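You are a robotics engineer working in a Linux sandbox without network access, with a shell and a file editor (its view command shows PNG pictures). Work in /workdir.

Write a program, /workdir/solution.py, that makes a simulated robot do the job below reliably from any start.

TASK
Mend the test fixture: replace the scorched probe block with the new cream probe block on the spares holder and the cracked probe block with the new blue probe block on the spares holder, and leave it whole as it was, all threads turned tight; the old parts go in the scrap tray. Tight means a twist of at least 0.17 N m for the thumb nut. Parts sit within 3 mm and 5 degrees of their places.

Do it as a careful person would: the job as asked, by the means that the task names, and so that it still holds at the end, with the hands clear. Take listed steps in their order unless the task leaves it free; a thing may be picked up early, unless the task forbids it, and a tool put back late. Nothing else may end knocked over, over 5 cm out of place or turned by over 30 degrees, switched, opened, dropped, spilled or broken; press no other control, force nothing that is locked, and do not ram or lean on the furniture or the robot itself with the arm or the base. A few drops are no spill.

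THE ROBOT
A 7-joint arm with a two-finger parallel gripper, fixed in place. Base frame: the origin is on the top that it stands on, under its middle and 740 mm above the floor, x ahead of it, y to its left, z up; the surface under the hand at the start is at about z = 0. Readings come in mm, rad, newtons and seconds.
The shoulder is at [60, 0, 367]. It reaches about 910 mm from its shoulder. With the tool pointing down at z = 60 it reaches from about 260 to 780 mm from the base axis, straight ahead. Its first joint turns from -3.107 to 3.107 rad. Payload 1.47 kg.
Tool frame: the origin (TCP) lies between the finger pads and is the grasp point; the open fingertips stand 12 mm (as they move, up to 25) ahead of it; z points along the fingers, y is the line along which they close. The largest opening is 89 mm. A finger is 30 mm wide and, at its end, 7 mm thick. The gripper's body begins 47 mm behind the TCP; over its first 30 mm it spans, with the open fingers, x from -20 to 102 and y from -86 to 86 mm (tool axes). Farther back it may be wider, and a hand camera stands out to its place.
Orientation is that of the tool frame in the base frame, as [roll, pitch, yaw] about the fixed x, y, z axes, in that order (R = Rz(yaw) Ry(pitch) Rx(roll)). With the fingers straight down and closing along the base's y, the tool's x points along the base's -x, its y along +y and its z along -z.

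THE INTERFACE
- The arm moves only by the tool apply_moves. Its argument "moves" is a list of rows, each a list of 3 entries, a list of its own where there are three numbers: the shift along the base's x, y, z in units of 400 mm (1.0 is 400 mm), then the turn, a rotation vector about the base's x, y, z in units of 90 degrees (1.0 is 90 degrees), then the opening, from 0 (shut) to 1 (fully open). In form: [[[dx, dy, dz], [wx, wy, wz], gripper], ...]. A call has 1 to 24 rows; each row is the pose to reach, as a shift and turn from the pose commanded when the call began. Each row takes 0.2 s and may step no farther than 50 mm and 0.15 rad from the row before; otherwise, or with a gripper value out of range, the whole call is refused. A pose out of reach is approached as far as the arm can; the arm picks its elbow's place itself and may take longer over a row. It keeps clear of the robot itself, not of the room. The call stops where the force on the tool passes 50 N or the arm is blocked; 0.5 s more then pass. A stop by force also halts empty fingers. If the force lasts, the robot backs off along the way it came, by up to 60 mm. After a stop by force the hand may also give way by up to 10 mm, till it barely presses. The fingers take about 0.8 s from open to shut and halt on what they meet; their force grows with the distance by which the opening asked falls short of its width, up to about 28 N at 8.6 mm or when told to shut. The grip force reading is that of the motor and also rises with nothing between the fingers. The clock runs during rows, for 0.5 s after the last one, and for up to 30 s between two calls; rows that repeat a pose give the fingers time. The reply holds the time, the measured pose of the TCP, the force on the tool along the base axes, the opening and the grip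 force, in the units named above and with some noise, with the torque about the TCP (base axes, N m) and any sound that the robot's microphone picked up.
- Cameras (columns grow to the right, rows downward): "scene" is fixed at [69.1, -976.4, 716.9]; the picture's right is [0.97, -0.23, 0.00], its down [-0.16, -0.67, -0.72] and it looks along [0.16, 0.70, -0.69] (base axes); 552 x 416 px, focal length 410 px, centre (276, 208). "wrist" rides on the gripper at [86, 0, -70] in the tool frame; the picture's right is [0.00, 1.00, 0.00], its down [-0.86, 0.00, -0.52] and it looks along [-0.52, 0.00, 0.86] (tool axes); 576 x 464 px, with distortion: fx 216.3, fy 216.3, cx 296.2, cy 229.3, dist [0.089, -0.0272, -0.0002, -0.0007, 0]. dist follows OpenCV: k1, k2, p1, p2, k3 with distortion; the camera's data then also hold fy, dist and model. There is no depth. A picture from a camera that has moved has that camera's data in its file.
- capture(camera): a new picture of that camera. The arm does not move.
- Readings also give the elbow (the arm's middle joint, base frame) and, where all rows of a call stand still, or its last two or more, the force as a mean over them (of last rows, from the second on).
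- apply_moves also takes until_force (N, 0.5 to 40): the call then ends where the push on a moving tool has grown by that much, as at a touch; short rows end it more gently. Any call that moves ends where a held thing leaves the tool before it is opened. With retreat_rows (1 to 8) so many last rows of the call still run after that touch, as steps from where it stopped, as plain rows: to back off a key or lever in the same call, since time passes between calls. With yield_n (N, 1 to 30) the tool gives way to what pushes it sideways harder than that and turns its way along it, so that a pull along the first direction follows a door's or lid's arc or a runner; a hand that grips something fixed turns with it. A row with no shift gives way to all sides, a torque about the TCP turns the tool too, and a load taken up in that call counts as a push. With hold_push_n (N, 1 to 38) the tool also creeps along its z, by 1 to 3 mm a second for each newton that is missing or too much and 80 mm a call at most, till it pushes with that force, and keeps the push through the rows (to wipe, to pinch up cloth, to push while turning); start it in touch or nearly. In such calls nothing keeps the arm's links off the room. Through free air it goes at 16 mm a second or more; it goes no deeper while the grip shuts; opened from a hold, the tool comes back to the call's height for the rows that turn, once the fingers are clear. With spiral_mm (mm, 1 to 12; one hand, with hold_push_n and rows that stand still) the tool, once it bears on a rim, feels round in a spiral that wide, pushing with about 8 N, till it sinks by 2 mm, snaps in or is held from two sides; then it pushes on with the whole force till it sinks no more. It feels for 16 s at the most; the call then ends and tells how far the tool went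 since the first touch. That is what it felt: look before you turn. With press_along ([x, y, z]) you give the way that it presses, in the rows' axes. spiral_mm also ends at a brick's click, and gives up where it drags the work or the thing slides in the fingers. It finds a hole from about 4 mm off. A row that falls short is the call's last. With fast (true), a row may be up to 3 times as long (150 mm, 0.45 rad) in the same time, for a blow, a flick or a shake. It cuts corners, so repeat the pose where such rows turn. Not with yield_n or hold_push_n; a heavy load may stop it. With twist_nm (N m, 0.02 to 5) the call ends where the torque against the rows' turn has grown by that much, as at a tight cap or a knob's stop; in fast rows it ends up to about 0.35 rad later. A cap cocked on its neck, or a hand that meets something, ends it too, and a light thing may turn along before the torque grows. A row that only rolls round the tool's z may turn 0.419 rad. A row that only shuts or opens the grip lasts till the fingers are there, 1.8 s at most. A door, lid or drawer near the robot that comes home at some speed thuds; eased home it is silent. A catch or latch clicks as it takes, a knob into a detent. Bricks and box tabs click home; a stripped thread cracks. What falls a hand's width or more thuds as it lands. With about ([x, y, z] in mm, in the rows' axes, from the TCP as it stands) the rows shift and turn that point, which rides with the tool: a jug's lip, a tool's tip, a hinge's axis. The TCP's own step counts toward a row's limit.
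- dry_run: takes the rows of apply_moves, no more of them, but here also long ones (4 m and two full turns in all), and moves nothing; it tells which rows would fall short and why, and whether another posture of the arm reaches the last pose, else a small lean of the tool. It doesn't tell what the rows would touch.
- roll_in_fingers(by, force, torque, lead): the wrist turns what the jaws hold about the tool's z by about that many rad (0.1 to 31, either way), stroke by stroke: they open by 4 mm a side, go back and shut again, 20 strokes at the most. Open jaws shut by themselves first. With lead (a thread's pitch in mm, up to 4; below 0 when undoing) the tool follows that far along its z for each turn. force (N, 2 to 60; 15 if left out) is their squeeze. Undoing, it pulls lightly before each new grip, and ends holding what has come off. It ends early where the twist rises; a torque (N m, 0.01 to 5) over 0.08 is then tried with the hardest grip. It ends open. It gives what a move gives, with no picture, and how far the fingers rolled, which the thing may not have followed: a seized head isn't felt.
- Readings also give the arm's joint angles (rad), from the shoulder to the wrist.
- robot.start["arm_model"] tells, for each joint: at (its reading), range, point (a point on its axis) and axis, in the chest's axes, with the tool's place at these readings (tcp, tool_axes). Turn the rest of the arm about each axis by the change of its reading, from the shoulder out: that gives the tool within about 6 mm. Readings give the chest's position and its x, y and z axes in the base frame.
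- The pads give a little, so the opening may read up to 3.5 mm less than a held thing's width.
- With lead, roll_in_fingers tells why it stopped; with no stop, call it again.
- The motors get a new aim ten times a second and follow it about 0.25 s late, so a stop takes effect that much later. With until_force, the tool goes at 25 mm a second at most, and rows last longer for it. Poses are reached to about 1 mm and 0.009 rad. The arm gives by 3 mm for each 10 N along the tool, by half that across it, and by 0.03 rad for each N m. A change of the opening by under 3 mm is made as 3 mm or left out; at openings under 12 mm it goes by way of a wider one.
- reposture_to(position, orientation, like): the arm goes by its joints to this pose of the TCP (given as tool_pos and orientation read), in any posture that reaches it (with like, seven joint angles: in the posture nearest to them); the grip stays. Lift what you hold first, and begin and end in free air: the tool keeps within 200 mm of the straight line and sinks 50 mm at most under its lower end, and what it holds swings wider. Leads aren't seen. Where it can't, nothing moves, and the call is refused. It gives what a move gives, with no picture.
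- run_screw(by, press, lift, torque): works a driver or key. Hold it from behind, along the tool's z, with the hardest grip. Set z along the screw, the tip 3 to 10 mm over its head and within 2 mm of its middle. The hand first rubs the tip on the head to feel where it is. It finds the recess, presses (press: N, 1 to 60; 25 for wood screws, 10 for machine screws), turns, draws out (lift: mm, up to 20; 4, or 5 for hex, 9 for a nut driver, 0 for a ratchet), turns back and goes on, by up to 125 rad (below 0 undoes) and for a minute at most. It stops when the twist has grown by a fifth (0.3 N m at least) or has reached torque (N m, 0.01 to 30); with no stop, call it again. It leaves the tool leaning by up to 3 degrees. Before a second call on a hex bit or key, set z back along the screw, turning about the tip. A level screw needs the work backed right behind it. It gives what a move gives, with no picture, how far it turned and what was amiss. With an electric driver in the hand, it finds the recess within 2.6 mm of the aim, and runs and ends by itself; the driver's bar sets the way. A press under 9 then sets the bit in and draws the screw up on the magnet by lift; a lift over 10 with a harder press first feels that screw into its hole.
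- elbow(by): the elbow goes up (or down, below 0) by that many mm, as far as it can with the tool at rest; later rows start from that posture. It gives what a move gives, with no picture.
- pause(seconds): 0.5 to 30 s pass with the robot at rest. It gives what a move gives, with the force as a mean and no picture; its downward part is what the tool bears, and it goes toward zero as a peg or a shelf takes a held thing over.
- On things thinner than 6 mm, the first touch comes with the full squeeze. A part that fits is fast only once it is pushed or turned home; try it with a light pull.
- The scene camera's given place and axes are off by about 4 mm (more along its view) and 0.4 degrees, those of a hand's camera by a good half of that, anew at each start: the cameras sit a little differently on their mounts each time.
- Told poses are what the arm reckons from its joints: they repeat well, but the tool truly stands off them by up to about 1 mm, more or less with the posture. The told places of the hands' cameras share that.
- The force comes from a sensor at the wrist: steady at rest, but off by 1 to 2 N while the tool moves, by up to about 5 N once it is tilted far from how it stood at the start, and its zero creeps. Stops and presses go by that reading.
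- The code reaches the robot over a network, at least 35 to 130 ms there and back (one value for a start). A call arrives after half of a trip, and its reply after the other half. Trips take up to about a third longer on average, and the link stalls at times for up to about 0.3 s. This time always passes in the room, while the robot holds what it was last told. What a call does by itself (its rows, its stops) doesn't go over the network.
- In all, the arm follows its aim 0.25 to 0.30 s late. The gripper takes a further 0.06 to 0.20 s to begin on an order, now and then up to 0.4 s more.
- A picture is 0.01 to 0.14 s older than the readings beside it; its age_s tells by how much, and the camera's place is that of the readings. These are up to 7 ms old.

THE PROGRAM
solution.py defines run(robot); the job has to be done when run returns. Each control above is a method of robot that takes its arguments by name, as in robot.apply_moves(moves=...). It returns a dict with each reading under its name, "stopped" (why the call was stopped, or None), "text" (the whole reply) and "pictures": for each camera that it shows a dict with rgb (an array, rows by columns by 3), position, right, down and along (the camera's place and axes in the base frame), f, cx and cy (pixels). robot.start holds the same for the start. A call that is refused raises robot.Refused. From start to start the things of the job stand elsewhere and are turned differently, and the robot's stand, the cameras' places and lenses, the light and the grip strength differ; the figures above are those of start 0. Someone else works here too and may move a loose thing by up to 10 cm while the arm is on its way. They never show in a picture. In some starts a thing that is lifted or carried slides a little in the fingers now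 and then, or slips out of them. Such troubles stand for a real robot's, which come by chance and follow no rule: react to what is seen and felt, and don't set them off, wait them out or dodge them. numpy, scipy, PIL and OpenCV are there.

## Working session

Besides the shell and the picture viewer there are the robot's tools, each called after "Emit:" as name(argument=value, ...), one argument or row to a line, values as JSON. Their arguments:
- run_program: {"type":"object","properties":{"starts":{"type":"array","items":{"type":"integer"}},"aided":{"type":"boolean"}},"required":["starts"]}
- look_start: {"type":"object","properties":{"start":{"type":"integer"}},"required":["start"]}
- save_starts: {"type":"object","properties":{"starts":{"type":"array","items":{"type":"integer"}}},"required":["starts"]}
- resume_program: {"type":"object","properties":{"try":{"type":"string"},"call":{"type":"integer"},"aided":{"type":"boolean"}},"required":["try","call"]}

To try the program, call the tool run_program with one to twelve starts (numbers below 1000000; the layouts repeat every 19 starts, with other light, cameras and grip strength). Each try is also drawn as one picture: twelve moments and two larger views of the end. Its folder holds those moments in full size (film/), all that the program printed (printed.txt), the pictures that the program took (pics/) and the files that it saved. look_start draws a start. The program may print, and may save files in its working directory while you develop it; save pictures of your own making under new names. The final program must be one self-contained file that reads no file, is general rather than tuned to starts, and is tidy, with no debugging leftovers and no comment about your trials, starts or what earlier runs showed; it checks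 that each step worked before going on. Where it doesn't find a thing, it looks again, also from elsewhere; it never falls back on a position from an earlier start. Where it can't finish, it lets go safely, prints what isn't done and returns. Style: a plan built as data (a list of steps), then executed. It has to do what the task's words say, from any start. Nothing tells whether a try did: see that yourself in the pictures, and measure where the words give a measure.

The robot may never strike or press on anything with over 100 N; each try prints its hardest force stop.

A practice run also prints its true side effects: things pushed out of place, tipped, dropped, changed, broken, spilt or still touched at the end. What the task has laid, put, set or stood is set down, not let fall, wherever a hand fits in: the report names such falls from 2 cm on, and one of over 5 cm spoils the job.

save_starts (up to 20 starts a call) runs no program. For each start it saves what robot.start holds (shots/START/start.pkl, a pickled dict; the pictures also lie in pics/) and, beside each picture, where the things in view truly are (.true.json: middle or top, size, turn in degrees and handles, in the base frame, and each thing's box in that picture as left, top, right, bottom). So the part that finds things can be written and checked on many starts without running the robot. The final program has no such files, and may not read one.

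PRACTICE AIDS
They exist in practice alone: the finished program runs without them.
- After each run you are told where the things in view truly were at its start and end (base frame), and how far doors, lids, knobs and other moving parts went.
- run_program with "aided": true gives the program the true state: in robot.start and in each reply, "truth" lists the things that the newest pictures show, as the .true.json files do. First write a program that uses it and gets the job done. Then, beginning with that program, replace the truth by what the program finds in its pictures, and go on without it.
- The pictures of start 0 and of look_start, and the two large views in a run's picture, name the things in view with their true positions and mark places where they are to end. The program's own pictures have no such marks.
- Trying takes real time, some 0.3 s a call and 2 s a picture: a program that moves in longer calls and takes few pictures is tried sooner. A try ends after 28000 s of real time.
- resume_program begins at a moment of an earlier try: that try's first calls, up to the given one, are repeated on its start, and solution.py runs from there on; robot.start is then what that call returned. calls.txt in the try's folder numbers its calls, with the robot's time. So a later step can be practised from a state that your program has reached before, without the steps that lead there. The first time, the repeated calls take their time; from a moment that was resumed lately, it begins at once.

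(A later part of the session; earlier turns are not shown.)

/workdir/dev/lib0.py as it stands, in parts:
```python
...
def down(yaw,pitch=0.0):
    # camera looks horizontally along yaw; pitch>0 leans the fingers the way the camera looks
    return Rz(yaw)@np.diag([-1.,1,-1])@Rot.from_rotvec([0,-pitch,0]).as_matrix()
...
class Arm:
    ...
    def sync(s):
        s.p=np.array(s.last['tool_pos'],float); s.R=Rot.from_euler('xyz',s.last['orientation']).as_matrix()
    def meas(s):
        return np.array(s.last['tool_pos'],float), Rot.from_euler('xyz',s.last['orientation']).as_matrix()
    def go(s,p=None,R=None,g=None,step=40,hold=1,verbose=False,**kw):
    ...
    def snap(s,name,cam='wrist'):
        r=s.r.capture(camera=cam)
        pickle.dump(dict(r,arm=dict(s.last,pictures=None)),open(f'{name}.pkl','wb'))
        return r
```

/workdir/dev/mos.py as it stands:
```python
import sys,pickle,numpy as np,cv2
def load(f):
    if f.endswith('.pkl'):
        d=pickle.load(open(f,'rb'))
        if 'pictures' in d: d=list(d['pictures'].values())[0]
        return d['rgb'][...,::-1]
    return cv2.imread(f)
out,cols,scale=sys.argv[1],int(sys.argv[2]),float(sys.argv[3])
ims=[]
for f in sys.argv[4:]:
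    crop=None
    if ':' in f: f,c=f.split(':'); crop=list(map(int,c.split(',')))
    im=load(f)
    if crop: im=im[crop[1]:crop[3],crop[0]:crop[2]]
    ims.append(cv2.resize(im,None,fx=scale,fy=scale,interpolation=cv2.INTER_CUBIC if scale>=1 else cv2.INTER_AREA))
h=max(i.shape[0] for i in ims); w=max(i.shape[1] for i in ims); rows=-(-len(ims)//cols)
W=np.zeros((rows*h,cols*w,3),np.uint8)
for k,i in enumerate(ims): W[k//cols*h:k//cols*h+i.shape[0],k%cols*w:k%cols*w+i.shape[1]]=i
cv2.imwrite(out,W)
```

```bash
cd /workdir; grep -E "^W |\|" $(ls -d runs/* | tail -1)/printed.txt | cut -c1-700
```

```text
W 88.8 88.8 [99.9, -549.6, 12.4] [-0.1, -0.4, 0.3]
W 70 70.0 [100.5, -550.4, 18.9] [0.0, 0.5, 1.1]
W 58 58.0 [99.8, -549.8, 21.6] [-0.4, -0.3, 0.2]
W 50 50.1 [100.1, -550.1, 23.2] [-0.1, -0.2, -0.1]
W 44 44.0 [100.0, -550.8, 23.7] [-0.1, 0.3, 0.7]
W 32 31.9 [100.1, -549.1, 24.9] [-0.2, -0.3, 0.4]
W 24 24.1 [100.0, -550.4, 25.3] [-0.1, -0.4, 0.3]
W 12 12.0 [99.7, -549.3, 25.4] [-0.1, -0.2, 0.2]
W 0 0.0 [100.3, -550.8, 24.6] [0.0, -0.3, 0.1]
clock: 57.3 | tool_pos: [259.3, -461.2, 89.9] | contact_force: [0.0, -0.1, 0.2] | mean force: [0.11, -0.44, -0.13] | moment: [0.02, 0.02, 0.0] | gripper_width: 44.5 | grasp_force: 0.0 | joint angles: [-1.112, 0.515, -0.051, 2.11, 0.056, 0.518, 1.939] | STOP None | keys ['mean force', "joints allow a turn about the tool's z of"]
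clock: 59.5 | tool_pos: [259.4, -462.2, 90.1] | contact_force: [0.6, -2.6, 0.1] | mean force: [0.4, -1.89, 0.03] | moment: [-0.03, 0.07, 0.0] | gripper_width: 24.1 | grasp_force: 28.4 | joint angles: [-1.112, 0.517, -0.051, 2.108, 0.056, 0.515, 1.939] | STOP None | keys ['mean force', "joints allow a turn about the tool's z of"]
clock: 124.0 | tool_pos: [259.8, -461.5, 94.0] | contact_force: [0.1, -0.3, 0.0] | mean force: [0.14, -0.24, 0.0] | moment: [0.05, 0.02, 0.0] | gripper_width: 35.6 | grasp_force: 0.0 | joint angles: [-1.681, 0.583, 0.517, 2.086, -0.522, 0.597, -3.067] | fingers rolled: -17.977 | strokes: 6 | STOP None | keys ['mean force', 'fingers rolled', 'strokes']
```

```bash
cd /workdir; cat > dev/e3.py <<'E'
def short(r): 
    t=[l for l in r['text'].split('\n') if not l.startswith(('chest','elbow','joints allow','orient','mean f'))]
    print(' | '.join(t))
def tr(r,n): print('   T',[(t['centre'],t['yaw'],t['tilt']) for t in r['truth'] if n in t['name']])
def run(robot):
    a=Arm(robot)
    a.go([300,-200,300],down(np.radians(0)))
    for y,spot in ((-462,[150,-530]),(-238,[150,-230])):
        a.go([260,y,150],down(0),g=0.5)
        a.go([260,y,92],hold=2)
        for k in range(5):
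            r=robot.roll_in_fingers(by=-31,force=20,torque=0.5,lead=-1.0); short(r); a.last=r; a.sync(); r2=a.snap('n2'); tr(r2,'nut')
            if r['gripper_width']<27: break
        a.g=0
        short(a.go(a.p+[0,0,30])); tr(a.snap(f'held{-y}'),'nut')
        a.go([*spot,130],down(0)); a.go([*spot,45]); r=a.go([*spot,20],until_force=3,step=2); print('set',r['tool_pos'])
        a.go(g=0.5,hold=2); a.go([*spot,60]); tr(a.snap(f'nut{-y}'),'nut'); a.go([*spot,150])
    a.go([260,-462,100],down(0),g=1); a.snap('s0')
    a.go([230,-462,90],down(0,0.4)); a.snap('s1')
    a.go([260,-350,130],down(np.radians(-90)),g=0.8); a.snap('p0')
    a.go([260,-350,78],g=0.7); short(a.go(g=0,hold=4)); a.snap('p1')
    short(a.go([260,-350,100],step=3)); a.snap('p2'); short(a.go([260,-350,130],step=10));tr(a.snap('p3'),'plate')
    a.go([70,-450,130]); a.go([70,-450,40]); r=a.go([70,-450,15],until_force=3,step=2); print('set',r['tool_pos']); tr(a.snap('p4'),'plate')
    a.go(g=0.8,hold=3); a.go([70,-450,150]); tr(a.snap('p5'),'plate')
    a.go([260,-350,150],down(0),g=1); a.go([260,-350,90]); a.snap('o0'); a.snap('sc','scene')
    a.go([260,-350,90],down(np.radians(-90))); a.snap('o1')
E
sed -i 's/if verbose or s.last\[.stopped.\]: print.*/if s.last["stopped"]: print("STOP",s.last["stopped"][:70])/' dev/lib0.py
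cat dev/lib0.py dev/e3.py > solution.py
```

```text
(no output)
```

Emit:
run_program(
  starts=[0],
  aided=true,
)

```text
start 0: the program ran to its end; ended at 429 s after 66 calls; force stops 0; side effects: none; picture: runs/005_start0/film.png
truly, at the start (base frame, mm): cream probe block middle [260.0, -290.0, 51.0], turned -90.0 degrees; cream probe block middle [142.0, -433.0, 17.0], turned -29.0 degrees; blue probe block middle [280.0, 44.0, 17.0], turned 102.0 degrees; blue probe block middle [260.0, -410.0, 51.0], turned -90.0 degrees; guide plate middle [260.0, -350.0, 60.0], turned -90.0 degrees; thumb nut middle [260.0, -238.0, 72.0], turned -90.0 degrees; thumb nut middle [260.0, -462.0, 72.0], turned -90.0 degrees; scorched probe block middle [260.0, -330.0, 51.0], turned -90.0 degrees; cracked probe block middle [260.0, -370.0, 51.0], turned -90.0 degrees; scrap top [260.0, -620.0, 4.0], turned -90.0 degrees; leaflet middle [464.0, -285.0, 133.0], turned -76.0 degrees; spares holder middle [260.0, -85.0, 6.0], turned -90.0 degrees
truly, at the end (base frame, mm): cream probe block middle [260.0, -290.0, 51.0], turned -90.0 degrees; cream probe block middle [142.0, -433.0, 17.0], turned -29.0 degrees; blue probe block middle [260.0, -410.0, 51.0], turned -90.0 degrees; guide plate middle [70.0, -450.0, 4.0], turned -90.0 degrees; thumb nut middle [150.0, -230.0, 8.0], turned 90.0 degrees; thumb nut middle [149.0, -530.0, 8.0], turned 91.0 degrees; scorched probe block middle [260.0, -330.0, 51.0], turned -90.0 degrees; cracked probe block middle [260.0, -370.0, 51.0], turned -90.0 degrees; scrap top [260.0, -620.0, 4.0], turned -90.0 degrees; leaflet middle [464.0, -285.0, 133.0], turned -76.0 degrees; spares holder middle [260.0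, -85.0, 6.0], turned -90.0 degrees; scrap tray middle [260.0, -620.0, 18.0], turned -90.0 degrees
27.0]
   T [([260.0, -238.0, 72.0], -90.0, 0), ([149.0, -530.0, 8.0], 91.0, 0)]
clock: 258.9 | tool_pos: [260.1, -238.3, 95.0] | contact_force: [-0.3, -0.4, 0.3] | moment: [0.04, -0.04, 0.0] | gripper_width: 36.1 | grasp_force: 0.0 | joint angles: [-0.916, 0.08, 0.04, 2.815, -0.042, 0.243, -3.047] | fingers rolled: -17.977 | strokes: 6
   T [([260.0, -238.0, 75.0], -143.0, 0), ([149.0, -530.0, 8.0], 91.0, 0)]
clock: 330.7 | tool_pos: [259.8, -238.0, 97.8] | contact_force: [-0.8, 0.0, 0.0] | moment: [-0.01, -0.12, 0.01] | gripper_width: 36.1 | grasp_force: 0.1 | joint angles: [-0.742, 0.066, -0.12, 2.824, 0.065, 0.241, -2.78] | fingers rolled: -15.359 | strokes: 6
   T [([260.0, -238.0, 77.0], 16.0, 0), ([149.0, -530.0, 8.0], 91.0, 0)]
clock: 360.6 | tool_pos: [259.8, -237.8, 103.0] | contact_force: [-0.5, -0.2, -0.1] | moment: [0.02, -0.1, 0.01] | gripper_width: 24.1 | grasp_force: 28.2 | joint angles: [-0.703, 0.042, -0.161, 2.822, 0.047, 0.271, -2.766] | fingers rolled: -6.283 | strokes: 3 | stopped: it has come off its thread and is still held
   T [([260.0, -238.0, 83.0], 17.0, 1), ([149.0, -530.0, 8.0], 91.0, 0)]
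clock: 361.7 | tool_pos: [259.5, -237.6, 133.2] | contact_force: [-0.4, -0.1, -0.1] | moment: [0.0, -0.06, 0.0] | gripper_width: 24.1 | grasp_force: 28.5 | joint angles: [-0.709, -0.093, -0.175, 2.826, -0.026, 0.4, -2.714]
   T [([260.0, -238.0, 113.0], 17.0, 1), ([149.0, -530.0, 8.0], 91.0, 0)]
STOP stopped in row 11: the force on the tool changed by as much as was ask
set [150.0, -230.0, 28.1]
   T [([150.0, -230.0, 8.0], 90.0, 0), ([149.0, -530.0, 8.0], 91.0, 0)]
clock: 396.4 | tool_pos: [259.7, -349.6, 77.7] | contact_force: [-0.7, 0.2, 0.6] | moment: [-0.04, -0.08, -0.02] | gripper_width: 50.1 | grasp_force: 27.1 | joint angles: [-2.361, 1.002, 1.23, 2.368, -1.356, 0.951, -1.733]
clock: 399.0 | tool_pos: [260.3, -349.4, 99.5] | contact_force: [-0.4, 0.1, -2.0] | moment: [-0.02, -0.07, -0.01] | gripper_width: 50.1 | grasp_force: 27.5 | joint angles: [-2.402, 0.967, 1.299, 2.382, -1.292, 0.972, -1.761]
clock: 400.6 | tool_pos: [260.3, -349.5, 129.4] | contact_force: [-0.8, 0.0, -2.0] | moment: [-0.01, -0.12, 0.0] | gripper_width: 50.1 | grasp_force: 27.9 | joint angles: [-2.463, 0.944, 1.403, 2.393, -1.213, 1.023, -1.798]
   T [([260.0, -350.0, 112.0], -90.0, 0)]
STOP stopped in row 11: the force on the tool changed by as much as was ask
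set [70.0, -449.8, 23.5]
   T [([70.0, -450.0, 6.0], -90.0, 0)]
   T [([70.0, -450.0, 4.0], -90.0, 0)]
```

```bash
cd /workdir; cat $(ls -d runs/* | tail -1)/printed.txt | cut -c1-500
```

```text
clock: 70.5 | tool_pos: [260.1, -462.6, 95.1] | contact_force: [0.1, 0.0, -0.2] | moment: [0.01, 0.02, 0.0] | gripper_width: 35.6 | grasp_force: 0.0 | joint angles: [-1.717, 0.593, 0.553, 2.084, -0.552, 0.604, -3.039] | fingers rolled: -17.977 | strokes: 6
   T [([260.0, -238.0, 72.0], -90.0, 0), ([260.0, -462.0, 75.0], -141.0, 0)]
clock: 141.6 | tool_pos: [259.9, -462.1, 96.8] | contact_force: [-0.1, -0.3, 0.1] | moment: [0.04, -0.03, 0.01] | gripper_width: 35.6 | grasp_force: 0.0 | joint angles: [-1.724, 0.585, 0.557, 2.093, -0.541, 0.593, -3.058] | fingers rolled: -15.708 | strokes: 6
   T [([260.0, -238.0, 72.0], -90.0, 0), ([260.0, -462.0, 77.0], 41.0, 0)]
clock: 171.5 | tool_pos: [260.6, -462.4, 102.6] | contact_force: [-0.2, -0.1, 0.1] | moment: [0.02, -0.02, 0.0] | gripper_width: 24.1 | grasp_force: 27.7 | joint angles: [-1.805, 0.602, 0.644, 2.087, -0.6, 0.628, -3.023] | fingers rolled: -6.283 | strokes: 3 | stopped: it has come off its thread and is still held
   T [([260.0, -238.0, 72.0], -90.0, 0), ([260.0, -462.0, 83.0], 41.0, 1)]
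clock: 172.7 | tool_pos: [260.3, -462.8, 133.0] | contact_force: [-0.4, 0.2, 0.2] | moment: [-0.02, -0.06, 0.01] | gripper_width: 24.1 | grasp_force: 28.5 | joint angles: [-1.941, 0.583, 0.803, 2.084, -0.63, 0.719, -3.004]
   T [([260.0, -238.0, 72.0], -90.0, 0), ([260.0, -462.0, 113.0], 41.0, 1)]
STOP stopped in row 12: the force on the tool changed by as much as was ask
set [149.7, -529.9, 27.0]
   T [([260.0, -238.0, 72.0], -90.0, 0), ([149.0, -530.0, 8.0], 91.0, 0)]
clock: 258.9 | tool_pos: [260.1, -238.3, 95.0] | contact_force: [-0.3, -0.4, 0.3] | moment: [0.04, -0.04, 0.0] | gripper_width: 36.1 | grasp_force: 0.0 | joint angles: [-0.916, 0.08, 0.04, 2.815, -0.042, 0.243, -3.047] | fingers rolled: -17.977 | strokes: 6
   T [([260.0, -238.0, 75.0], -143.0, 0), ([149.0, -530.0, 8.0], 91.0, 0)]
clock: 330.7 | tool_pos: [259.8, -238.0, 97.8] | contact_force: [-0.8, 0.0, 0.0] | moment: [-0.01, -0.12, 0.01] | gripper_width: 36.1 | grasp_force: 0.1 | joint angles: [-0.742, 0.066, -0.12, 2.824, 0.065, 0.241, -2.78] | fingers rolled: -15.359 | strokes: 6
   T [([260.0, -238.0, 77.0], 16.0, 0), ([149.0, -530.0, 8.0], 91.0, 0)]
clock: 360.6 | tool_pos: [259.8, -237.8, 103.0] | contact_force: [-0.5, -0.2, -0.1] | moment: [0.02, -0.1, 0.01] | gripper_width: 24.1 | grasp_force: 28.2 | joint angles: [-0.703, 0.042, -0.161, 2.822, 0.047, 0.271, -2.766] | fingers rolled: -6.283 | strokes: 3 | stopped: it has come off its thread and is still held
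   T [([260.0, -238.0, 83.0], 17.0, 1), ([149.0, -530.0, 8.0], 91.0, 0)]
clock: 361.7 | tool_pos: [259.5, -237.6, 133.2] | contact_force: [-0.4, -0.1, -0.1] | moment: [0.0, -0.06, 0.0] | gripper_width: 24.1 | grasp_force: 28.5 | joint angles: [-0.709, -0.093, -0.175, 2.826, -0.026, 0.4, -2.714]
   T [([260.0, -238.0, 113.0], 17.0, 1), ([149.0, -530.0, 8.0], 91.0, 0)]
STOP stopped in row 11: the force on the tool changed by as much as was ask
set [150.0, -230.0, 28.1]
   T [([150.0, -230.0, 8.0], 90.0, 0), ([149.0, -530.0, 8.0], 91.0, 0)]
clock: 396.4 | tool_pos: [259.7, -349.6, 77.7] | contact_force: [-0.7, 0.2, 0.6] | moment: [-0.04, -0.08, -0.02] | gripper_width: 50.1 | grasp_force: 27.1 | joint angles: [-2.361, 1.002, 1.23, 2.368, -1.356, 0.951, -1.733]
clock: 399.0 | tool_pos: [260.3, -349.4, 99.5] | contact_force: [-0.4, 0.1, -2.0] | moment: [-0.02, -0.07, -0.01] | gripper_width: 50.1 | grasp_force: 27.5 | joint angles: [-2.402, 0.967, 1.299, 2.382, -1.292, 0.972, -1.761]
clock: 400.6 | tool_pos: [260.3, -349.5, 129.4] | contact_force: [-0.8, 0.0, -2.0] | moment: [-0.01, -0.12, 0.0] | gripper_width: 50.1 | grasp_force: 27.9 | joint angles: [-2.463, 0.944, 1.403, 2.393, -1.213, 1.023, -1.798]
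   T [([260.0, -350.0, 112.0], -90.0, 0)]
STOP stopped in row 11: the force on the tool changed by as much as was ask
set [70.0, -449.8, 23.5]
   T [([70.0, -450.0, 6.0], -90.0, 0)]
   T [([70.0, -450.0, 4.0], -90.0, 0)]
```

```bash
cd /workdir/runs/005_start0; python3 ../../dev/mos.py /workdir/pics/a.png 2 1.5 s0.pkl:0,60,576,360 s1.pkl:0,60,576,360 p1.pkl:0,60,576,360 p3.pkl:0,60,576,360 o0.pkl:0,60,576,360 o1.pkl:0,60,576,360 held462.pkl:0,60,576,360 nut462.pkl:0,60,576,360
```

```text
(no output)
```

View /workdir/pics/a.png

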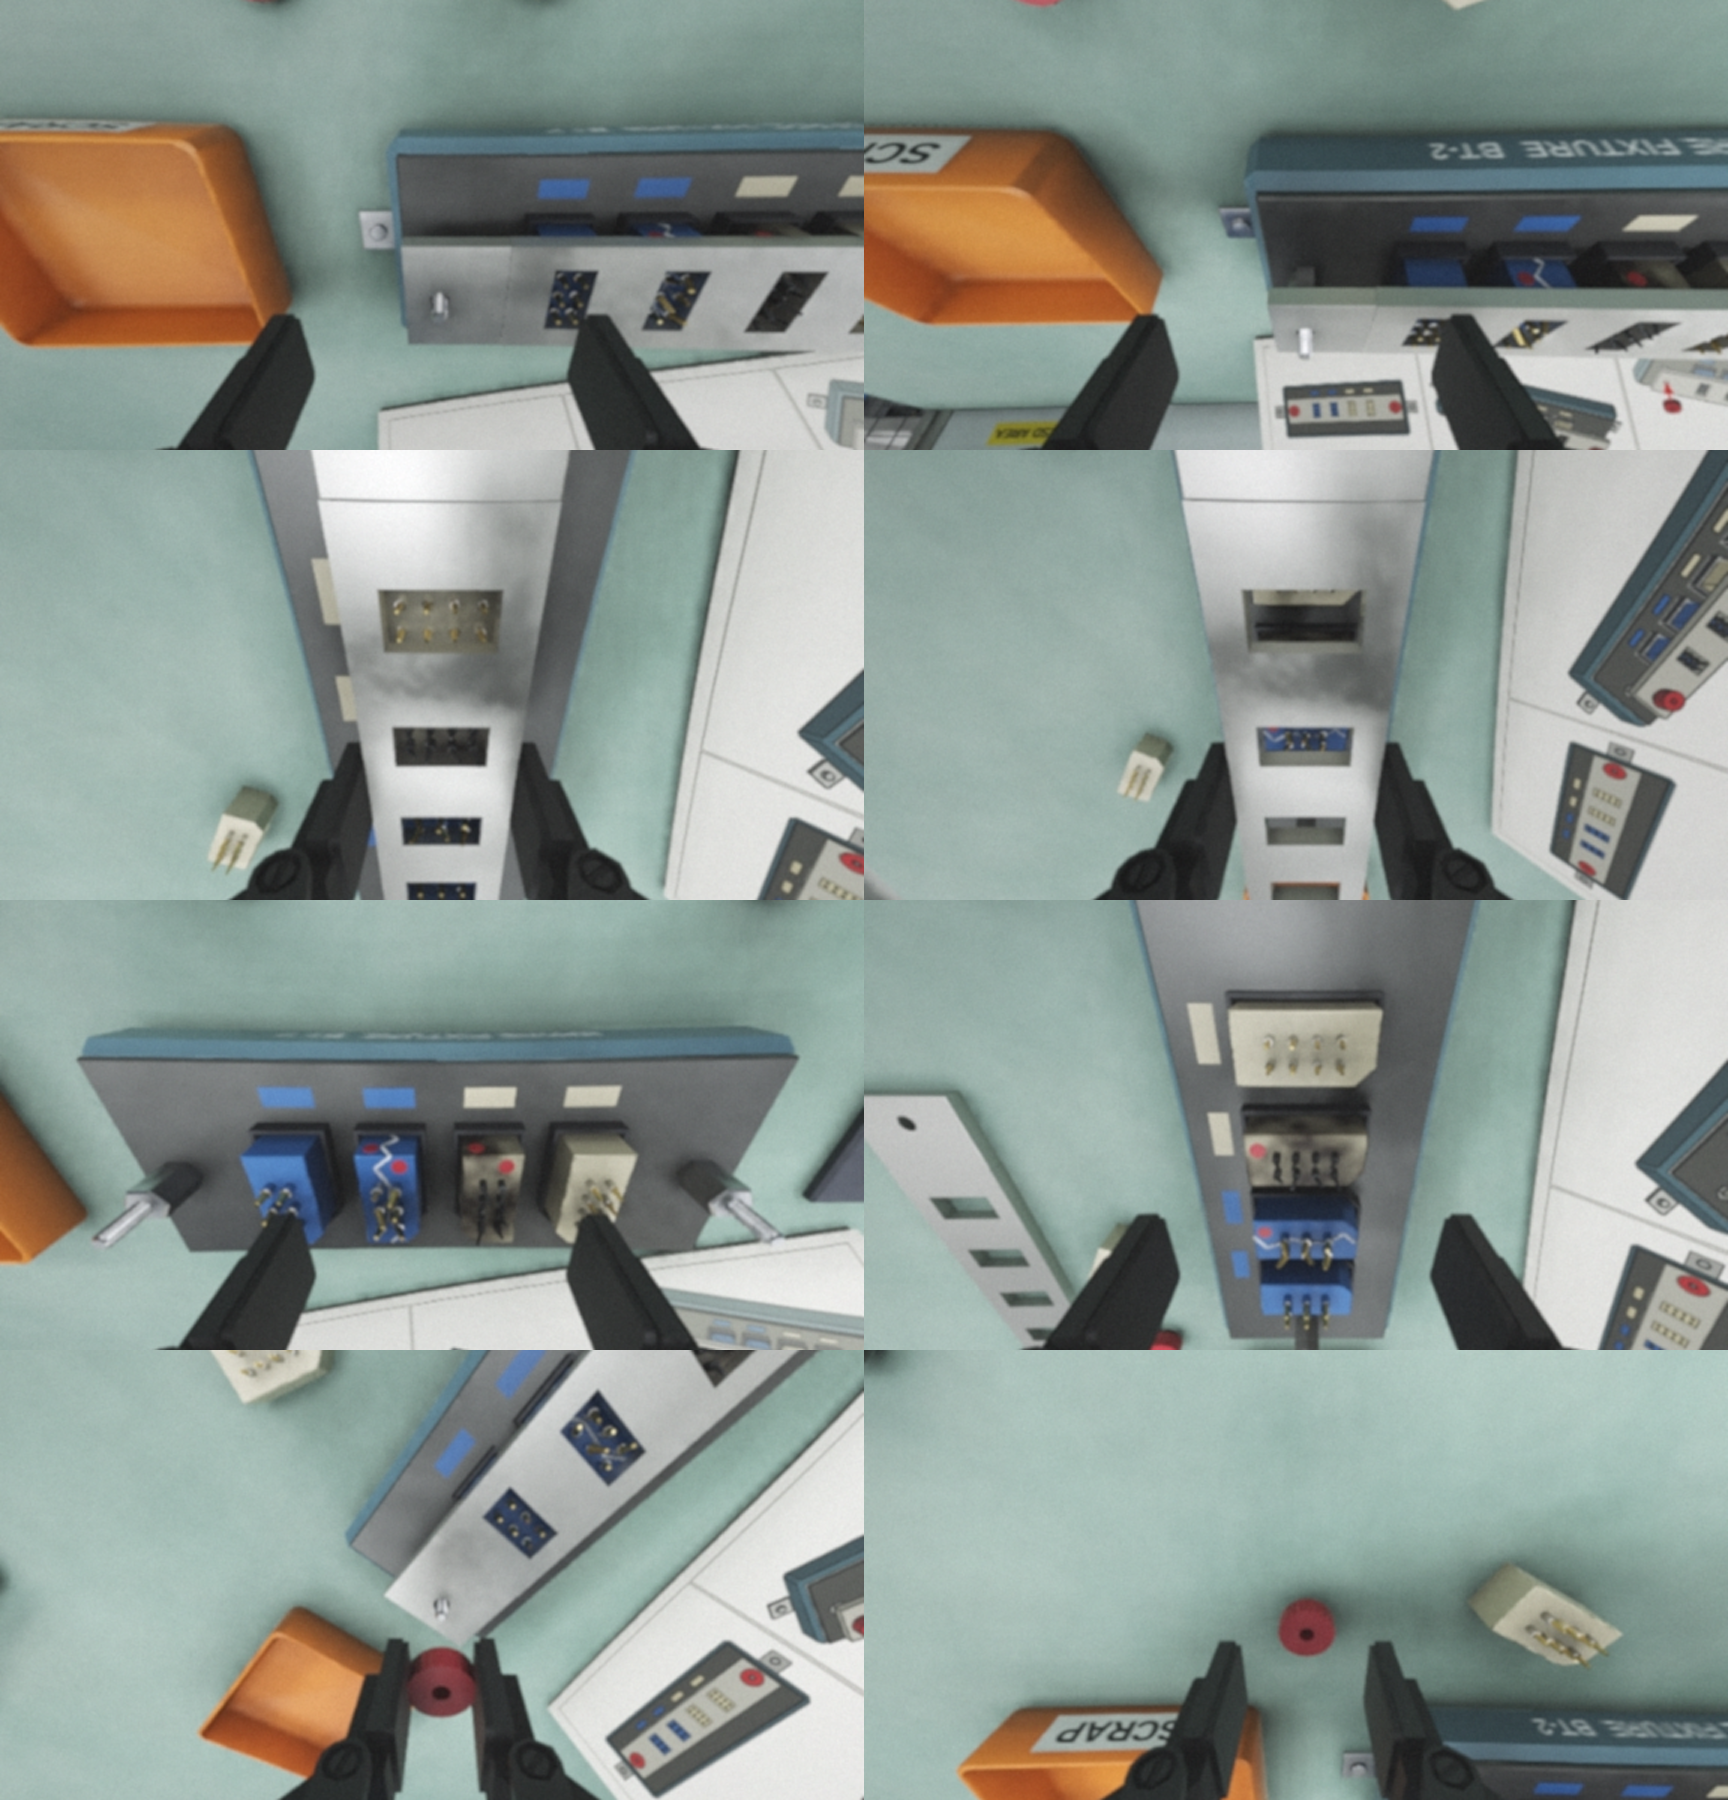

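```bash
cd /workdir; tail -2 runs/005_start0/calls.txt; cat > dev/e4.py <<'E'
def short(r): 
    t=[l for l in r['text'].split('\n') if not l.startswith(('chest','elbow','joints allow','mean f','joint a'))]
    print(' | '.join(t))
def tr(r,n): print('   T',[(t['centre'],t['yaw'],t['tilt']) for t in r['truth'] if n in t['name']])
def run(robot):
    a=Arm(robot)
    D=down(np.radians(-90))
    for y,n,sx in ((-330,'scorched',235),(-370,'cracked',285)):
        a.go([260,y,110],D,g=0.7); a.go([260,y,68],hold=2); a.go(g=0,hold=4); short(a.last); a.snap('g_'+n)
        for z in (70,72,76,82):
            short(a.go([260,y,z],step=1,hold=2))
        a.go([260,y,120]); tr(a.snap('h_'+n),n)
        a.go([260,-620+(sx-260),120]); a.go([260,-620+(sx-260),50]); r=a.go([260,-620+(sx-260),25],until_force=3,step=2); print('set',r['tool_pos'])
        a.go(g=0.6,hold=3); a.go(a.p+[0,0,80]); tr(a.snap('t_'+n),n)
    a.go([260,-350,110],D,g=1); a.go([260,-330,90]); a.snap('e0')
    a.go([260,-350,90],down(0)); a.snap('e1')
    a.go([310,-350,90],down(0)); a.snap('e2')
    a.go([142,-433,120],down(np.radians(-29))); a.go(g=0.7); a.go([142,-433,34]); a.go(g=0,hold=4); short(a.last)
    a.go([142,-433,120]); tr(a.snap('h_new'),'cream'); a.go([260,-330,120],D); a.go([260,-330,85],hold=2); tr(a.snap('h_new2'),'cream')
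    for dx,dy in ((3,0),(2,0),(1.5,0),(1,0),(0,3),(0,2),(0,1.5),(0,1),(0,0)):
        a.go([260+dx,-330+dy,80],hold=2); p0=a.last['tool_pos']; r=a.go([260+dx,-330+dy,64],until_force=5,step=2); print(dx,dy,p0,r['tool_pos'],r['contact_force']); tr(a.snap('x'),'cream')
        a.go([260+dx,-330+dy,80],hold=2)
    a.go([260,-330,80],hold=2); r=a.go([260,-330,62],until_force=20,step=2); short(r); tr(a.snap('x'),'cream')
    a.go(g=0.7,hold=3); a.go([260,-330,110]); tr(a.snap('x'),'cream')
E
sed -i 's/if s.last\["stopped"\]: print("STOP",s.last\["stopped"\]\[:70\])/if s.last["stopped"] and "as was asked" not in s.last["stopped"]: print("STOP",s.last["stopped"])/' dev/lib0.py
cat dev/lib0.py dev/e4.py > solution.py
```

```text
65 429.0 s apply_moves
66 429.1 s capture
```

Emit:
resume_program(
  try="runs/005_start0",
  call=66,
  aided=true,
)

```text
start 0: the program ran to its end; ended at 555 s after 92 calls; force stops 0; side effects: none; picture: runs/006_start0/film.png
truly, at the start (base frame, mm): cream probe block middle [260.0, -290.0, 51.0], turned -90.0 degrees; cream probe block middle [142.0, -433.0, 17.0], turned -29.0 degrees; blue probe block middle [280.0, 44.0, 17.0], turned 102.0 degrees; blue probe block middle [260.0, -410.0, 51.0], turned -90.0 degrees; guide plate middle [260.0, -350.0, 60.0], turned -90.0 degrees; thumb nut middle [260.0, -238.0, 72.0], turned -90.0 degrees; thumb nut middle [260.0, -462.0, 72.0], turned -90.0 degrees; scorched probe block middle [260.0, -330.0, 51.0], turned -90.0 degrees; cracked probe block middle [260.0, -370.0, 51.0], turned -90.0 degrees; scrap top [260.0, -620.0, 4.0], turned -90.0 degrees; leaflet middle [464.0, -285.0, 133.0], turned -76.0 degrees; spares holder middle [260.0, -85.0, 6.0],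 turned -90.0 degrees
truly, at the end (base frame, mm): cream probe block middle [260.0, -290.0, 51.0], turned -90.0 degrees; cream probe block middle [260.0, -330.0, 51.0], turned -90.0 degrees; blue probe block middle [280.0, 44.0, 17.0], turned 102.0 degrees; blue probe block middle [260.0, -410.0, 51.0], turned -90.0 degrees; guide plate middle [70.0, -450.0, 4.0], turned -90.0 degrees; thumb nut middle [150.0, -230.0, 8.0], turned 90.0 degrees; thumb nut middle [149.0, -530.0, 8.0], turned 91.0 degrees; scorched probe block middle [260.0, -645.0, 21.0], turned -90.0 degrees; cracked probe block middle [260.0, -595.0, 21.0], turned -90.0 degrees; scrap top [260.0, -620.0, 4.0], turned -90.0 degrees; leaflet middle [464.0, -285.0, 133.0], turned -76.0 degrees; spares holder middle [260.0, -85.0, 6.0], turned -90.0 degrees; scrap tray middle [260.0, -620.0, 18.0], turned -90.0 degrees
 0.2, -0.6] | moment: [-0.04, -0.11, 0.0] | gripper_width: 44.0 | grasp_force: 27.2
clock: 464.1 | tool_pos: [260.0, -370.0, 81.5] | orientation: [-3.138, 0.0, 1.576] | contact_force: [-0.7, -0.2, -0.3] | moment: [0.01, -0.12, -0.01] | gripper_width: 44.0 | grasp_force: 27.8
   T [([260.0, -370.0, 102.0], -90.0, 0)]
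set [260.3, -595.8, 37.9]
   T [([260.0, -595.0, 21.0], -90.0, 0)]
clock: 494.5 | tool_pos: [141.7, -431.9, 33.8] | orientation: [3.138, 0.002, 2.632] | contact_force: [-0.5, 0.1, 0.4] | moment: [-0.03, -0.09, 0.01] | gripper_width: 44.0 | grasp_force: 28.0
   T [([260.0, -290.0, 51.0], -90.0, 0), ([142.0, -432.0, 102.0], -29.0, 0)]
   T [([260.0, -290.0, 51.0], -90.0, 0), ([260.0, -329.0, 68.0], -90.0, 0)]
3 0 [262.7, -329.1, 79.9] [263.0, -329.2, 76.0] [-0.5, 0.2, 0.2]
   T [([260.0, -290.0, 51.0], -90.0, 0), ([263.0, -329.0, 59.0], -90.0, 0)]
2 0 [262.6, -329.7, 80.1] [262.8, -330.5, 75.7] [-1.3, 0.0, 0.5]
   T [([260.0, -290.0, 51.0], -90.0, 0), ([263.0, -330.0, 58.0], -90.0, 0)]
1.5 0 [260.5, -330.0, 79.7] [260.1, -330.0, 67.8] [-1.3, -0.2, 0.7]
   T [([260.0, -290.0, 51.0], -90.0, 0), ([260.0, -330.0, 51.0], -90.0, 0)]
1 0 [261.4, -329.1, 79.6] [260.8, -329.9, 73.4] [-1.0, 0.0, 0.0]
   T [([260.0, -290.0, 51.0], -90.0, 0), ([261.0, -330.0, 56.0], -90.0, 0)]
0 3 [261.1, -326.6, 80.1] [261.3, -326.6, 75.9] [-0.4, 0.1, 0.3]
   T [([260.0, -290.0, 51.0], -90.0, 0), ([261.0, -327.0, 59.0], -90.0, 0)]
0 2 [259.4, -328.2, 79.8] [259.9, -329.8, 67.8] [-1.0, -2.5, 0.1]
   T [([260.0, -290.0, 51.0], -90.0, 0), ([260.0, -330.0, 51.0], -90.0, 0)]
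0 1.5 [259.4, -326.4, 79.8] [259.3, -326.2, 76.0] [-0.5, 0.3, 0.7]
   T [([260.0, -290.0, 51.0], -90.0, 0), ([259.0, -326.0, 59.0], -90.0, 0)]
0 1 [260.5, -329.8, 79.5] [260.2, -330.0, 67.9] [-0.5, -0.3, 0.7]
   T [([260.0, -290.0, 51.0], -90.0, 0), ([260.0, -330.0, 51.0], -90.0, 0)]
0 0 [260.2, -329.7, 80.1] [259.9, -330.3, 68.0] [-0.9, 0.3, 0.8]
   T [([260.0, -290.0, 51.0], -90.0, 0), ([260.0, -330.0, 51.0], -90.0, 0)]
clock: 551.5 | tool_pos: [260.2, -329.9, 68.0] | orientation: [3.138, -0.002, 1.567] | contact_force: [-1.8, -0.1, 1.0] | moment: [0.0, -0.09, 0.02] | gripper_width: 44.0 | grasp_force: 28.0 | stopped in row 10: the force on the tool changed by as much as was asked; the commanded pose now lies on the row's line, as far along as the tool got
   T [([260.0, -290.0, 51.0], -90.0, 0), ([260.0, -330.0, 51.0], -90.0, 0)]
   T [([260.0, -290.0, 51.0], -90.0, 0), ([260.0, -330.0, 51.0], -90.0, 0)]
```

```bash
cd /workdir; cat $(ls -d runs/* | tail -1)/printed.txt | cut -c1-300
```

```text
clock: 433.7 | tool_pos: [260.2, -329.7, 67.9] | orientation: [-3.136, 0.003, 1.567] | contact_force: [-0.5, 0.1, -0.1] | moment: [-0.01, -0.07, 0.0] | gripper_width: 44.0 | grasp_force: 27.3
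clock: 435.3 | tool_pos: [260.3, -329.4, 70.5] | orientation: [-3.136, 0.003, 1.567] | contact_force: [-0.7, -0.1, -0.2] | moment: [0.0, -0.09, 0.0] | gripper_width: 44.0 | grasp_force: 27.6
clock: 436.8 | tool_pos: [260.2, -329.7, 72.3] | orientation: [-3.136, 0.003, 1.567] | contact_force: [-0.3, 0.1, -0.3] | moment: [-0.01, -0.06, 0.0] | gripper_width: 44.0 | grasp_force: 27.3
clock: 438.6 | tool_pos: [260.2, -329.3, 75.5] | orientation: [-3.136, 0.003, 1.567] | contact_force: [-0.6, 0.4, -0.4] | moment: [-0.06, -0.1, 0.02] | gripper_width: 44.0 | grasp_force: 27.1
clock: 440.9 | tool_pos: [260.3, -330.2, 82.1] | orientation: [-3.136, 0.003, 1.567] | contact_force: [-0.7, -0.3, -0.6] | moment: [0.04, -0.12, 0.0] | gripper_width: 44.0 | grasp_force: 27.3
   T [([260.0, -330.0, 103.0], -90.0, 0)]
set [259.9, -644.6, 38.1]
   T [([260.0, -645.0, 21.0], -90.0, 0)]
clock: 456.9 | tool_pos: [260.1, -370.3, 67.7] | orientation: [-3.138, 0.0, 1.576] | contact_force: [-0.9, 0.4, -0.1] | moment: [-0.06, -0.15, 0.0] | gripper_width: 44.0 | grasp_force: 27.5
clock: 458.5 | tool_pos: [260.2, -370.3, 69.8] | orientation: [-3.138, 0.0, 1.576] | contact_force: [-0.9, 0.2, -0.2] | moment: [-0.04, -0.14, 0.01] | gripper_width: 44.0 | grasp_force: 27.7
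clock: 460.0 | tool_pos: [260.4, -370.2, 71.8] | orientation: [-3.138, 0.0, 1.576] | contact_force: [-0.6, 0.1, 0.1] | moment: [-0.03, -0.1, 0.0] | gripper_width: 44.0 | grasp_force: 27.7
clock: 461.9 | tool_pos: [260.1, -370.0, 75.8] | orientation: [-3.138, 0.0, 1.576] | contact_force: [-0.7, 0.2, -0.6] | moment: [-0.04, -0.11, 0.0] | gripper_width: 44.0 | grasp_force: 27.2
clock: 464.1 | tool_pos: [260.0, -370.0, 81.5] | orientation: [-3.138, 0.0, 1.576] | contact_force: [-0.7, -0.2, -0.3] | moment: [0.01, -0.12, -0.01] | gripper_width: 44.0 | grasp_force: 27.8
   T [([260.0, -370.0, 102.0], -90.0, 0)]
set [260.3, -595.8, 37.9]
   T [([260.0, -595.0, 21.0], -90.0, 0)]
clock: 494.5 | tool_pos: [141.7, -431.9, 33.8] | orientation: [3.138, 0.002, 2.632] | contact_force: [-0.5, 0.1, 0.4] | moment: [-0.03, -0.09, 0.01] | gripper_width: 44.0 | grasp_force: 28.0
   T [([260.0, -290.0, 51.0], -90.0, 0), ([142.0, -432.0, 102.0], -29.0, 0)]
   T [([260.0, -290.0, 51.0], -90.0, 0), ([260.0, -329.0, 68.0], -90.0, 0)]
3 0 [262.7, -329.1, 79.9] [263.0, -329.2, 76.0] [-0.5, 0.2, 0.2]
   T [([260.0, -290.0, 51.0], -90.0, 0), ([263.0, -329.0, 59.0], -90.0, 0)]
2 0 [262.6, -329.7, 80.1] [262.8, -330.5, 75.7] [-1.3, 0.0, 0.5]
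   T [([260.0, -290.0, 51.0], -90.0, 0), ([263.0, -330.0, 58.0], -90.0, 0)]
1.5 0 [260.5, -330.0, 79.7] [260.1, -330.0, 67.8] [-1.3, -0.2, 0.7]
   T [([260.0, -290.0, 51.0], -90.0, 0), ([260.0, -330.0, 51.0], -90.0, 0)]
1 0 [261.4, -329.1, 79.6] [260.8, -329.9, 73.4] [-1.0, 0.0, 0.0]
   T [([260.0, -290.0, 51.0], -90.0, 0), ([261.0, -330.0, 56.0], -90.0, 0)]
0 3 [261.1, -326.6, 80.1] [261.3, -326.6, 75.9] [-0.4, 0.1, 0.3]
   T [([260.0, -290.0, 51.0], -90.0, 0), ([261.0, -327.0, 59.0], -90.0, 0)]
0 2 [259.4, -328.2, 79.8] [259.9, -329.8, 67.8] [-1.0, -2.5, 0.1]
   T [([260.0, -290.0, 51.0], -90.0, 0), ([260.0, -330.0, 51.0], -90.0, 0)]
0 1.5 [259.4, -326.4, 79.8] [259.3, -326.2, 76.0] [-0.5, 0.3, 0.7]
   T [([260.0, -290.0, 51.0], -90.0, 0), ([259.0, -326.0, 59.0], -90.0, 0)]
0 1 [260.5, -329.8, 79.5] [260.2, -330.0, 67.9] [-0.5, -0.3, 0.7]
   T [([260.0, -290.0, 51.0], -90.0, 0), ([260.0, -330.0, 51.0], -90.0, 0)]
0 0 [260.2, -329.7, 80.1] [259.9, -330.3, 68.0] [-0.9, 0.3, 0.8]
   T [([260.0, -290.0, 51.0], -90.0, 0), ([260.0, -330.0, 51.0], -90.0, 0)]
clock: 551.5 | tool_pos: [260.2, -329.9, 68.0] | orientation: [3.138, -0.002, 1.567] | contact_force: [-1.8, -0.1, 1.0] | moment: [0.0, -0.09, 0.02] | gripper_width: 44.0 | grasp_force: 28.0 | stopped in row 10: the force on the tool changed by as much as was asked; the commanded pose now lies on th
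   T [([260.0, -290.0, 51.0], -90.0, 0), ([260.0, -330.0, 51.0], -90.0, 0)]
   T [([260.0, -290.0, 51.0], -90.0, 0), ([260.0, -330.0, 51.0], -90.0, 0)]
```

```bash
cd /workdir; tail -1 runs/006_start0/calls.txt; cat > dev/e5.py <<'E'
def short(r): 
    t=[l for l in r['text'].split('\n') if not l.startswith(('chest','elbow','joints allow','mean f','joint a','orient'))]
    print(' | '.join(t))
def tr(r,n): print('   T',[(t['centre'],t['yaw'],t['tilt']) for t in r['truth'] if n in t['name']])
def err(a,p,R):
    q,Q=a.meas(); return np.array(p)-q, Rot.from_matrix(R@Q.T).as_rotvec()
def fine(a,p,R,n=3,v=False):
    for i in range(n):
        e,w=err(a,p,R)
        if v: print('  e',e.round(1),(w*1000).round(0))
        a.go(a.p+e,Rot.from_rotvec(w).as_matrix()@a.R,hold=2)
    if v: e,w=err(a,p,R); print('  e',e.round(1),(w*1000).round(0))
def run(robot):
    a=Arm(robot)
    D=down(np.radians(-90))
    for p in ([200,-400,150],[70,-450,100]):
        a.go(p,D,g=0.8,hold=2); fine(a,p,D,4,True); print('down'); a.go(a.p-[0,0,15],step=2); print('  e',err(a,np.array(p)-[0,0,15],D))
    a.go([70,-450,40],D); fine(a,[70,-450,40],D); a.go(a.p-[0,0,15.5]); a.go(g=0,hold=4); short(a.last)
    a.go([70,-450,130]); a.go([260,-350,130]); a.go([260,-350,97]); fine(a,[260,-350,97],D); tr(a.snap('pl'),'plate')
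    for dx,dy in ((3,0),(2,0),(1.5,0),(1,0),(0,2),(0,1.5),(0,1),(0,0)):
        a.go([260+dx,-350+dy,97],D,hold=2); fine(a,[260+dx,-350+dy,97],D,2); p0=a.last['tool_pos']; r=a.go(a.p-[0,0,20],until_force=5,step=2); print(dx,dy,p0,r['tool_pos'],r['contact_force'],r['moment']); tr(a.snap('x'),'plate')
        if (dx,dy)!=(0,0): a.go(a.p*[1,1,0]+[0,0,97],hold=2)
    a.go(g=0.8,hold=3); a.go([260,-350,130]); tr(a.snap('x'),'plate')
    D=down(np.radians(180))
    a.go([149,-530,130],D,g=0.5); a.go([149,-530,28],hold=2);a.go(g=0,hold=3); a.go([149,-530,130]); a.go([260,-462,130]); 
    for dx,dy in ((4,0),(3,0),(2,0),(1,0),(0,0)):
        a.go([260+dx,-462+dy,106],D,hold=2); fine(a,[260+dx,-462+dy,106],D,2); p0=a.last['tool_pos']; r=a.go(a.p-[0,0,16],until_force=4,step=2); print(dx,dy,p0,r['tool_pos'],r['contact_force'],r['moment']); tr(a.snap('x'),'nut')
        if (dx,dy)!=(0,0): a.go(a.p*[1,1,0]+[0,0,106],hold=2)
    for k in range(5):
        r=robot.roll_in_fingers(by=31,force=20,torque=0.25,lead=1.0); short(r); a.last=r; a.sync(); r2=a.snap('n2'); tr(r2,'nut')
        if r['stopped']: break
E
cat dev/lib0.py dev/e5.py > solution.py
```

```text
158 554.9 s capture
```

Emit:
resume_program(
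  try="runs/006_start0",
  call=158,
  aided=true,
)

```text
start 0: the program ran to its end; ended at 836 s after 113 calls; force stops 0; side effects: none; picture: runs/007_start0/film.png
truly, at the start (base frame, mm): cream probe block middle [260.0, -290.0, 51.0], turned -90.0 degrees; cream probe block middle [142.0, -433.0, 17.0], turned -29.0 degrees; blue probe block middle [280.0, 44.0, 17.0], turned 102.0 degrees; blue probe block middle [260.0, -410.0, 51.0], turned -90.0 degrees; guide plate middle [260.0, -350.0, 60.0], turned -90.0 degrees; thumb nut middle [260.0, -238.0, 72.0], turned -90.0 degrees; thumb nut middle [260.0, -462.0, 72.0], turned -90.0 degrees; scorched probe block middle [260.0, -330.0, 51.0], turned -90.0 degrees; cracked probe block middle [260.0, -370.0, 51.0], turned -90.0 degrees; scrap top [260.0, -620.0, 4.0], turned -90.0 degrees; leaflet middle [464.0, -285.0, 133.0], turned -76.0 degrees; spares holder middle [260.0, -85.0, 6.0], turned -90.0 degrees
truly, at the end (base frame, mm): cream probe block middle [260.0, -290.0, 51.0], turned -90.0 degrees; cream probe block middle [260.0, -330.0, 51.0], turned -90.0 degrees; blue probe block middle [280.0, 44.0, 17.0], turned 102.0 degrees; blue probe block middle [260.0, -410.0, 51.0], turned -90.0 degrees; guide plate middle [85.0, -519.0, 4.0], turned -89.0 degrees; thumb nut middle [150.0, -230.0, 8.0], turned 90.0 degrees; thumb nut middle [260.0, -462.0, 72.0], turned 91.0 degrees; scorched probe block middle [260.0, -645.0, 21.0], turned -90.0 degrees; cracked probe block middle [260.0, -595.0, 21.0], turned -90.0 degrees; scrap top [260.0, -620.0, 4.0], turned -90.0 degrees; scrap tray middle [260.0, -620.0, 18.0], turned -90.0 degrees; leaflet middle [464.0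, -285.0, 133.0], turned -76.0 degrees; torch middle [30.0, -730.0, 22.0], turned -103.0 degrees; spares holder middle [260.0, -85.0, 6.0], turned -90.0 degrees
s now the measured one
   T [([85.0, -519.0, 4.0], -89.0, 0)]
3 0 [263.3, -350.2, 96.5] [263.4, -350.4, 80.5] [-0.4, 0.3, 0.4] [-0.04, -0.09, 0.01]
   T [([85.0, -519.0, 4.0], -89.0, 0)]
2 0 [262.6, -350.2, 96.6] [262.3, -350.0, 80.6] [-0.6, 0.4, 0.9] [-0.08, -0.11, 0.01]
   T [([85.0, -519.0, 4.0], -89.0, 0)]
1.5 0 [261.3, -350.0, 96.9] [261.3, -350.3, 80.6] [-0.5, 0.2, 0.7] [-0.03, -0.09, 0.0]
   T [([85.0, -519.0, 4.0], -89.0, 0)]
1 0 [260.9, -349.6, 97.8] [261.4, -350.5, 80.5] [-0.6, -0.1, 0.7] [0.01, -0.06, 0.01]
   T [([85.0, -519.0, 4.0], -89.0, 0)]
0 2 [259.6, -347.7, 97.1] [259.4, -348.9, 91.4] [-0.7, -0.1, 0.6] [-0.02, -0.09, 0.0]
   T [([85.0, -519.0, 4.0], -89.0, 0)]
0 1.5 [259.9, -348.3, 96.7] [259.9, -348.5, 91.3] [-0.6, -0.2, 0.8] [-0.04, -0.05, 0.0]
   T [([85.0, -519.0, 4.0], -89.0, 0)]
0 1 [259.1, -349.5, 97.1] [259.3, -350.2, 80.5] [-0.1, -0.6, 0.7] [-0.01, -0.04, 0.0]
   T [([85.0, -519.0, 4.0], -89.0, 0)]
0 0 [260.3, -350.2, 96.8] [259.8, -350.2, 80.6] [-0.4, 0.2, 1.1] [-0.03, -0.06, 0.01]
   T [([85.0, -519.0, 4.0], -89.0, 0)]
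   T [([85.0, -519.0, 4.0], -89.0, 0)]
4 0 [264.2, -461.7, 105.9] [264.3, -462.2, 102.7] [-0.6, 0.6, 0.6] [-0.08, -0.07, 0.01]
   T [([150.0, -230.0, 8.0], 90.0, 0), ([265.0, -462.0, 83.0], 91.0, 0)]
3 0 [263.4, -462.0, 106.6] [263.2, -462.6, 102.7] [-0.3, 0.1, 0.9] [-0.02, -0.06, 0.01]
   T [([150.0, -230.0, 8.0], 90.0, 0), ([264.0, -463.0, 83.0], 91.0, 0)]
2 0 [262.4, -461.6, 105.7] [262.2, -461.8, 102.6] [-0.2, 0.5, 0.7] [-0.08, -0.06, 0.01]
   T [([150.0, -230.0, 8.0], 90.0, 0), ([263.0, -462.0, 83.0], 90.0, 0)]
1 0 [261.2, -461.6, 106.6] [261.1, -462.0, 102.7] [-0.1, 0.0, 0.7] [-0.05, -0.03, 0.0]
   T [([150.0, -230.0, 8.0], 90.0, 0), ([261.0, -462.0, 83.0], 91.0, 0)]
0 0 [260.0, -461.5, 105.5] [259.4, -462.0, 97.5] [-0.8, -0.5, 0.4] [-0.03, -0.04, 0.03]
   T [([150.0, -230.0, 8.0], 90.0, 0), ([260.0, -462.0, 78.0], 91.0, 0)]
clock: 758.3 | tool_pos: [260.0, -462.1, 93.6] | contact_force: [-0.5, 0.2, -0.3] | moment: [-0.05, -0.09, 0.01] | gripper_width: 35.6 | grasp_force: 0.0 | fingers rolled: 20.246 | strokes: 7
   T [([150.0, -230.0, 8.0], 90.0, 0), ([260.0, -462.0, 74.0], 10.0, 0)]
clock: 835.6 | tool_pos: [261.0, -461.7, 89.4] | contact_force: [-0.2, 0.6, -0.1] | moment: [-0.1, -0.05, 0.01] | gripper_width: 36.4 | grasp_force: 0.1 | fingers rolled: 17.628 | strokes: 8 | stopped: the twist at the wrist rose to the torque asked for
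   T [([150.0, -230.0, 8.0], 90.0, 0), ([260.0, -462.0, 72.0], 91.0, 0)]
```

```bash
cd /workdir; head -n 34 $(ls -d runs/* | tail -1)/printed.txt | cut -c1-300
```

```text
  e [ 0.   0.9 -0.4] [-2.  4.  4.]
  e [-0.3  0.  -0.6] [-3. -6. -5.]
  e [-0.2 -0.2  0.6] [ 7. -0.  4.]
  e [ 0.4 -0.2 -0.5] [-2.  2. -5.]
  e [ 0.3 -0.2  0.6] [-1.  2.  4.]
down
  e (array([ 0.1, -0.1,  0.5]), array([-0.00099318,  0.00359455,  0.00379812]))
  e [ 0.7  0.8 -0.5] [-0. -1.  4.]
  e [-0.8  0.   0.1] [-0.  0. -7.]
  e [ 0.4 -0.4  0.3] [0. 1. 2.]
  e [ 0.1 -0.5 -0.5] [0. 1. 2.]
  e [-0.7  0.9  0.4] [0. 1. 2.]
down
  e (array([-0.4,  0.8,  0.2]), array([7.73210046e-07, 4.07345921e-04, 3.79632674e-03]))
clock: 582.1 | tool_pos: [71.4, -452.9, 32.4] | contact_force: [-1.3, 2.7, 17.8] | moment: [0.14, -0.13, -0.01] | gripper_width: 0.0 | grasp_force: 22.3
STOP stopped in row 3: the held thing left the tool; the commanded pose is now the measured one
   T [([85.0, -519.0, 4.0], -89.0, 0)]
3 0 [263.3, -350.2, 96.5] [263.4, -350.4, 80.5] [-0.4, 0.3, 0.4] [-0.04, -0.09, 0.01]
   T [([85.0, -519.0, 4.0], -89.0, 0)]
2 0 [262.6, -350.2, 96.6] [262.3, -350.0, 80.6] [-0.6, 0.4, 0.9] [-0.08, -0.11, 0.01]
   T [([85.0, -519.0, 4.0], -89.0, 0)]
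1.5 0 [261.3, -350.0, 96.9] [261.3, -350.3, 80.6] [-0.5, 0.2, 0.7] [-0.03, -0.09, 0.0]
   T [([85.0, -519.0, 4.0], -89.0, 0)]
1 0 [260.9, -349.6, 97.8] [261.4, -350.5, 80.5] [-0.6, -0.1, 0.7] [0.01, -0.06, 0.01]
   T [([85.0, -519.0, 4.0], -89.0, 0)]
0 2 [259.6, -347.7, 97.1] [259.4, -348.9, 91.4] [-0.7, -0.1, 0.6] [-0.02, -0.09, 0.0]
   T [([85.0, -519.0, 4.0], -89.0, 0)]
0 1.5 [259.9, -348.3, 96.7] [259.9, -348.5, 91.3] [-0.6, -0.2, 0.8] [-0.04, -0.05, 0.0]
   T [([85.0, -519.0, 4.0], -89.0, 0)]
0 1 [259.1, -349.5, 97.1] [259.3, -350.2, 80.5] [-0.1, -0.6, 0.7] [-0.01, -0.04, 0.0]
   T [([85.0, -519.0, 4.0], -89.0, 0)]
0 0 [260.3, -350.2, 96.8] [259.8, -350.2, 80.6] [-0.4, 0.2, 1.1] [-0.03, -0.06, 0.01]
   T [([85.0, -519.0, 4.0], -89.0, 0)]
   T [([85.0, -519.0, 4.0], -89.0, 0)]
```

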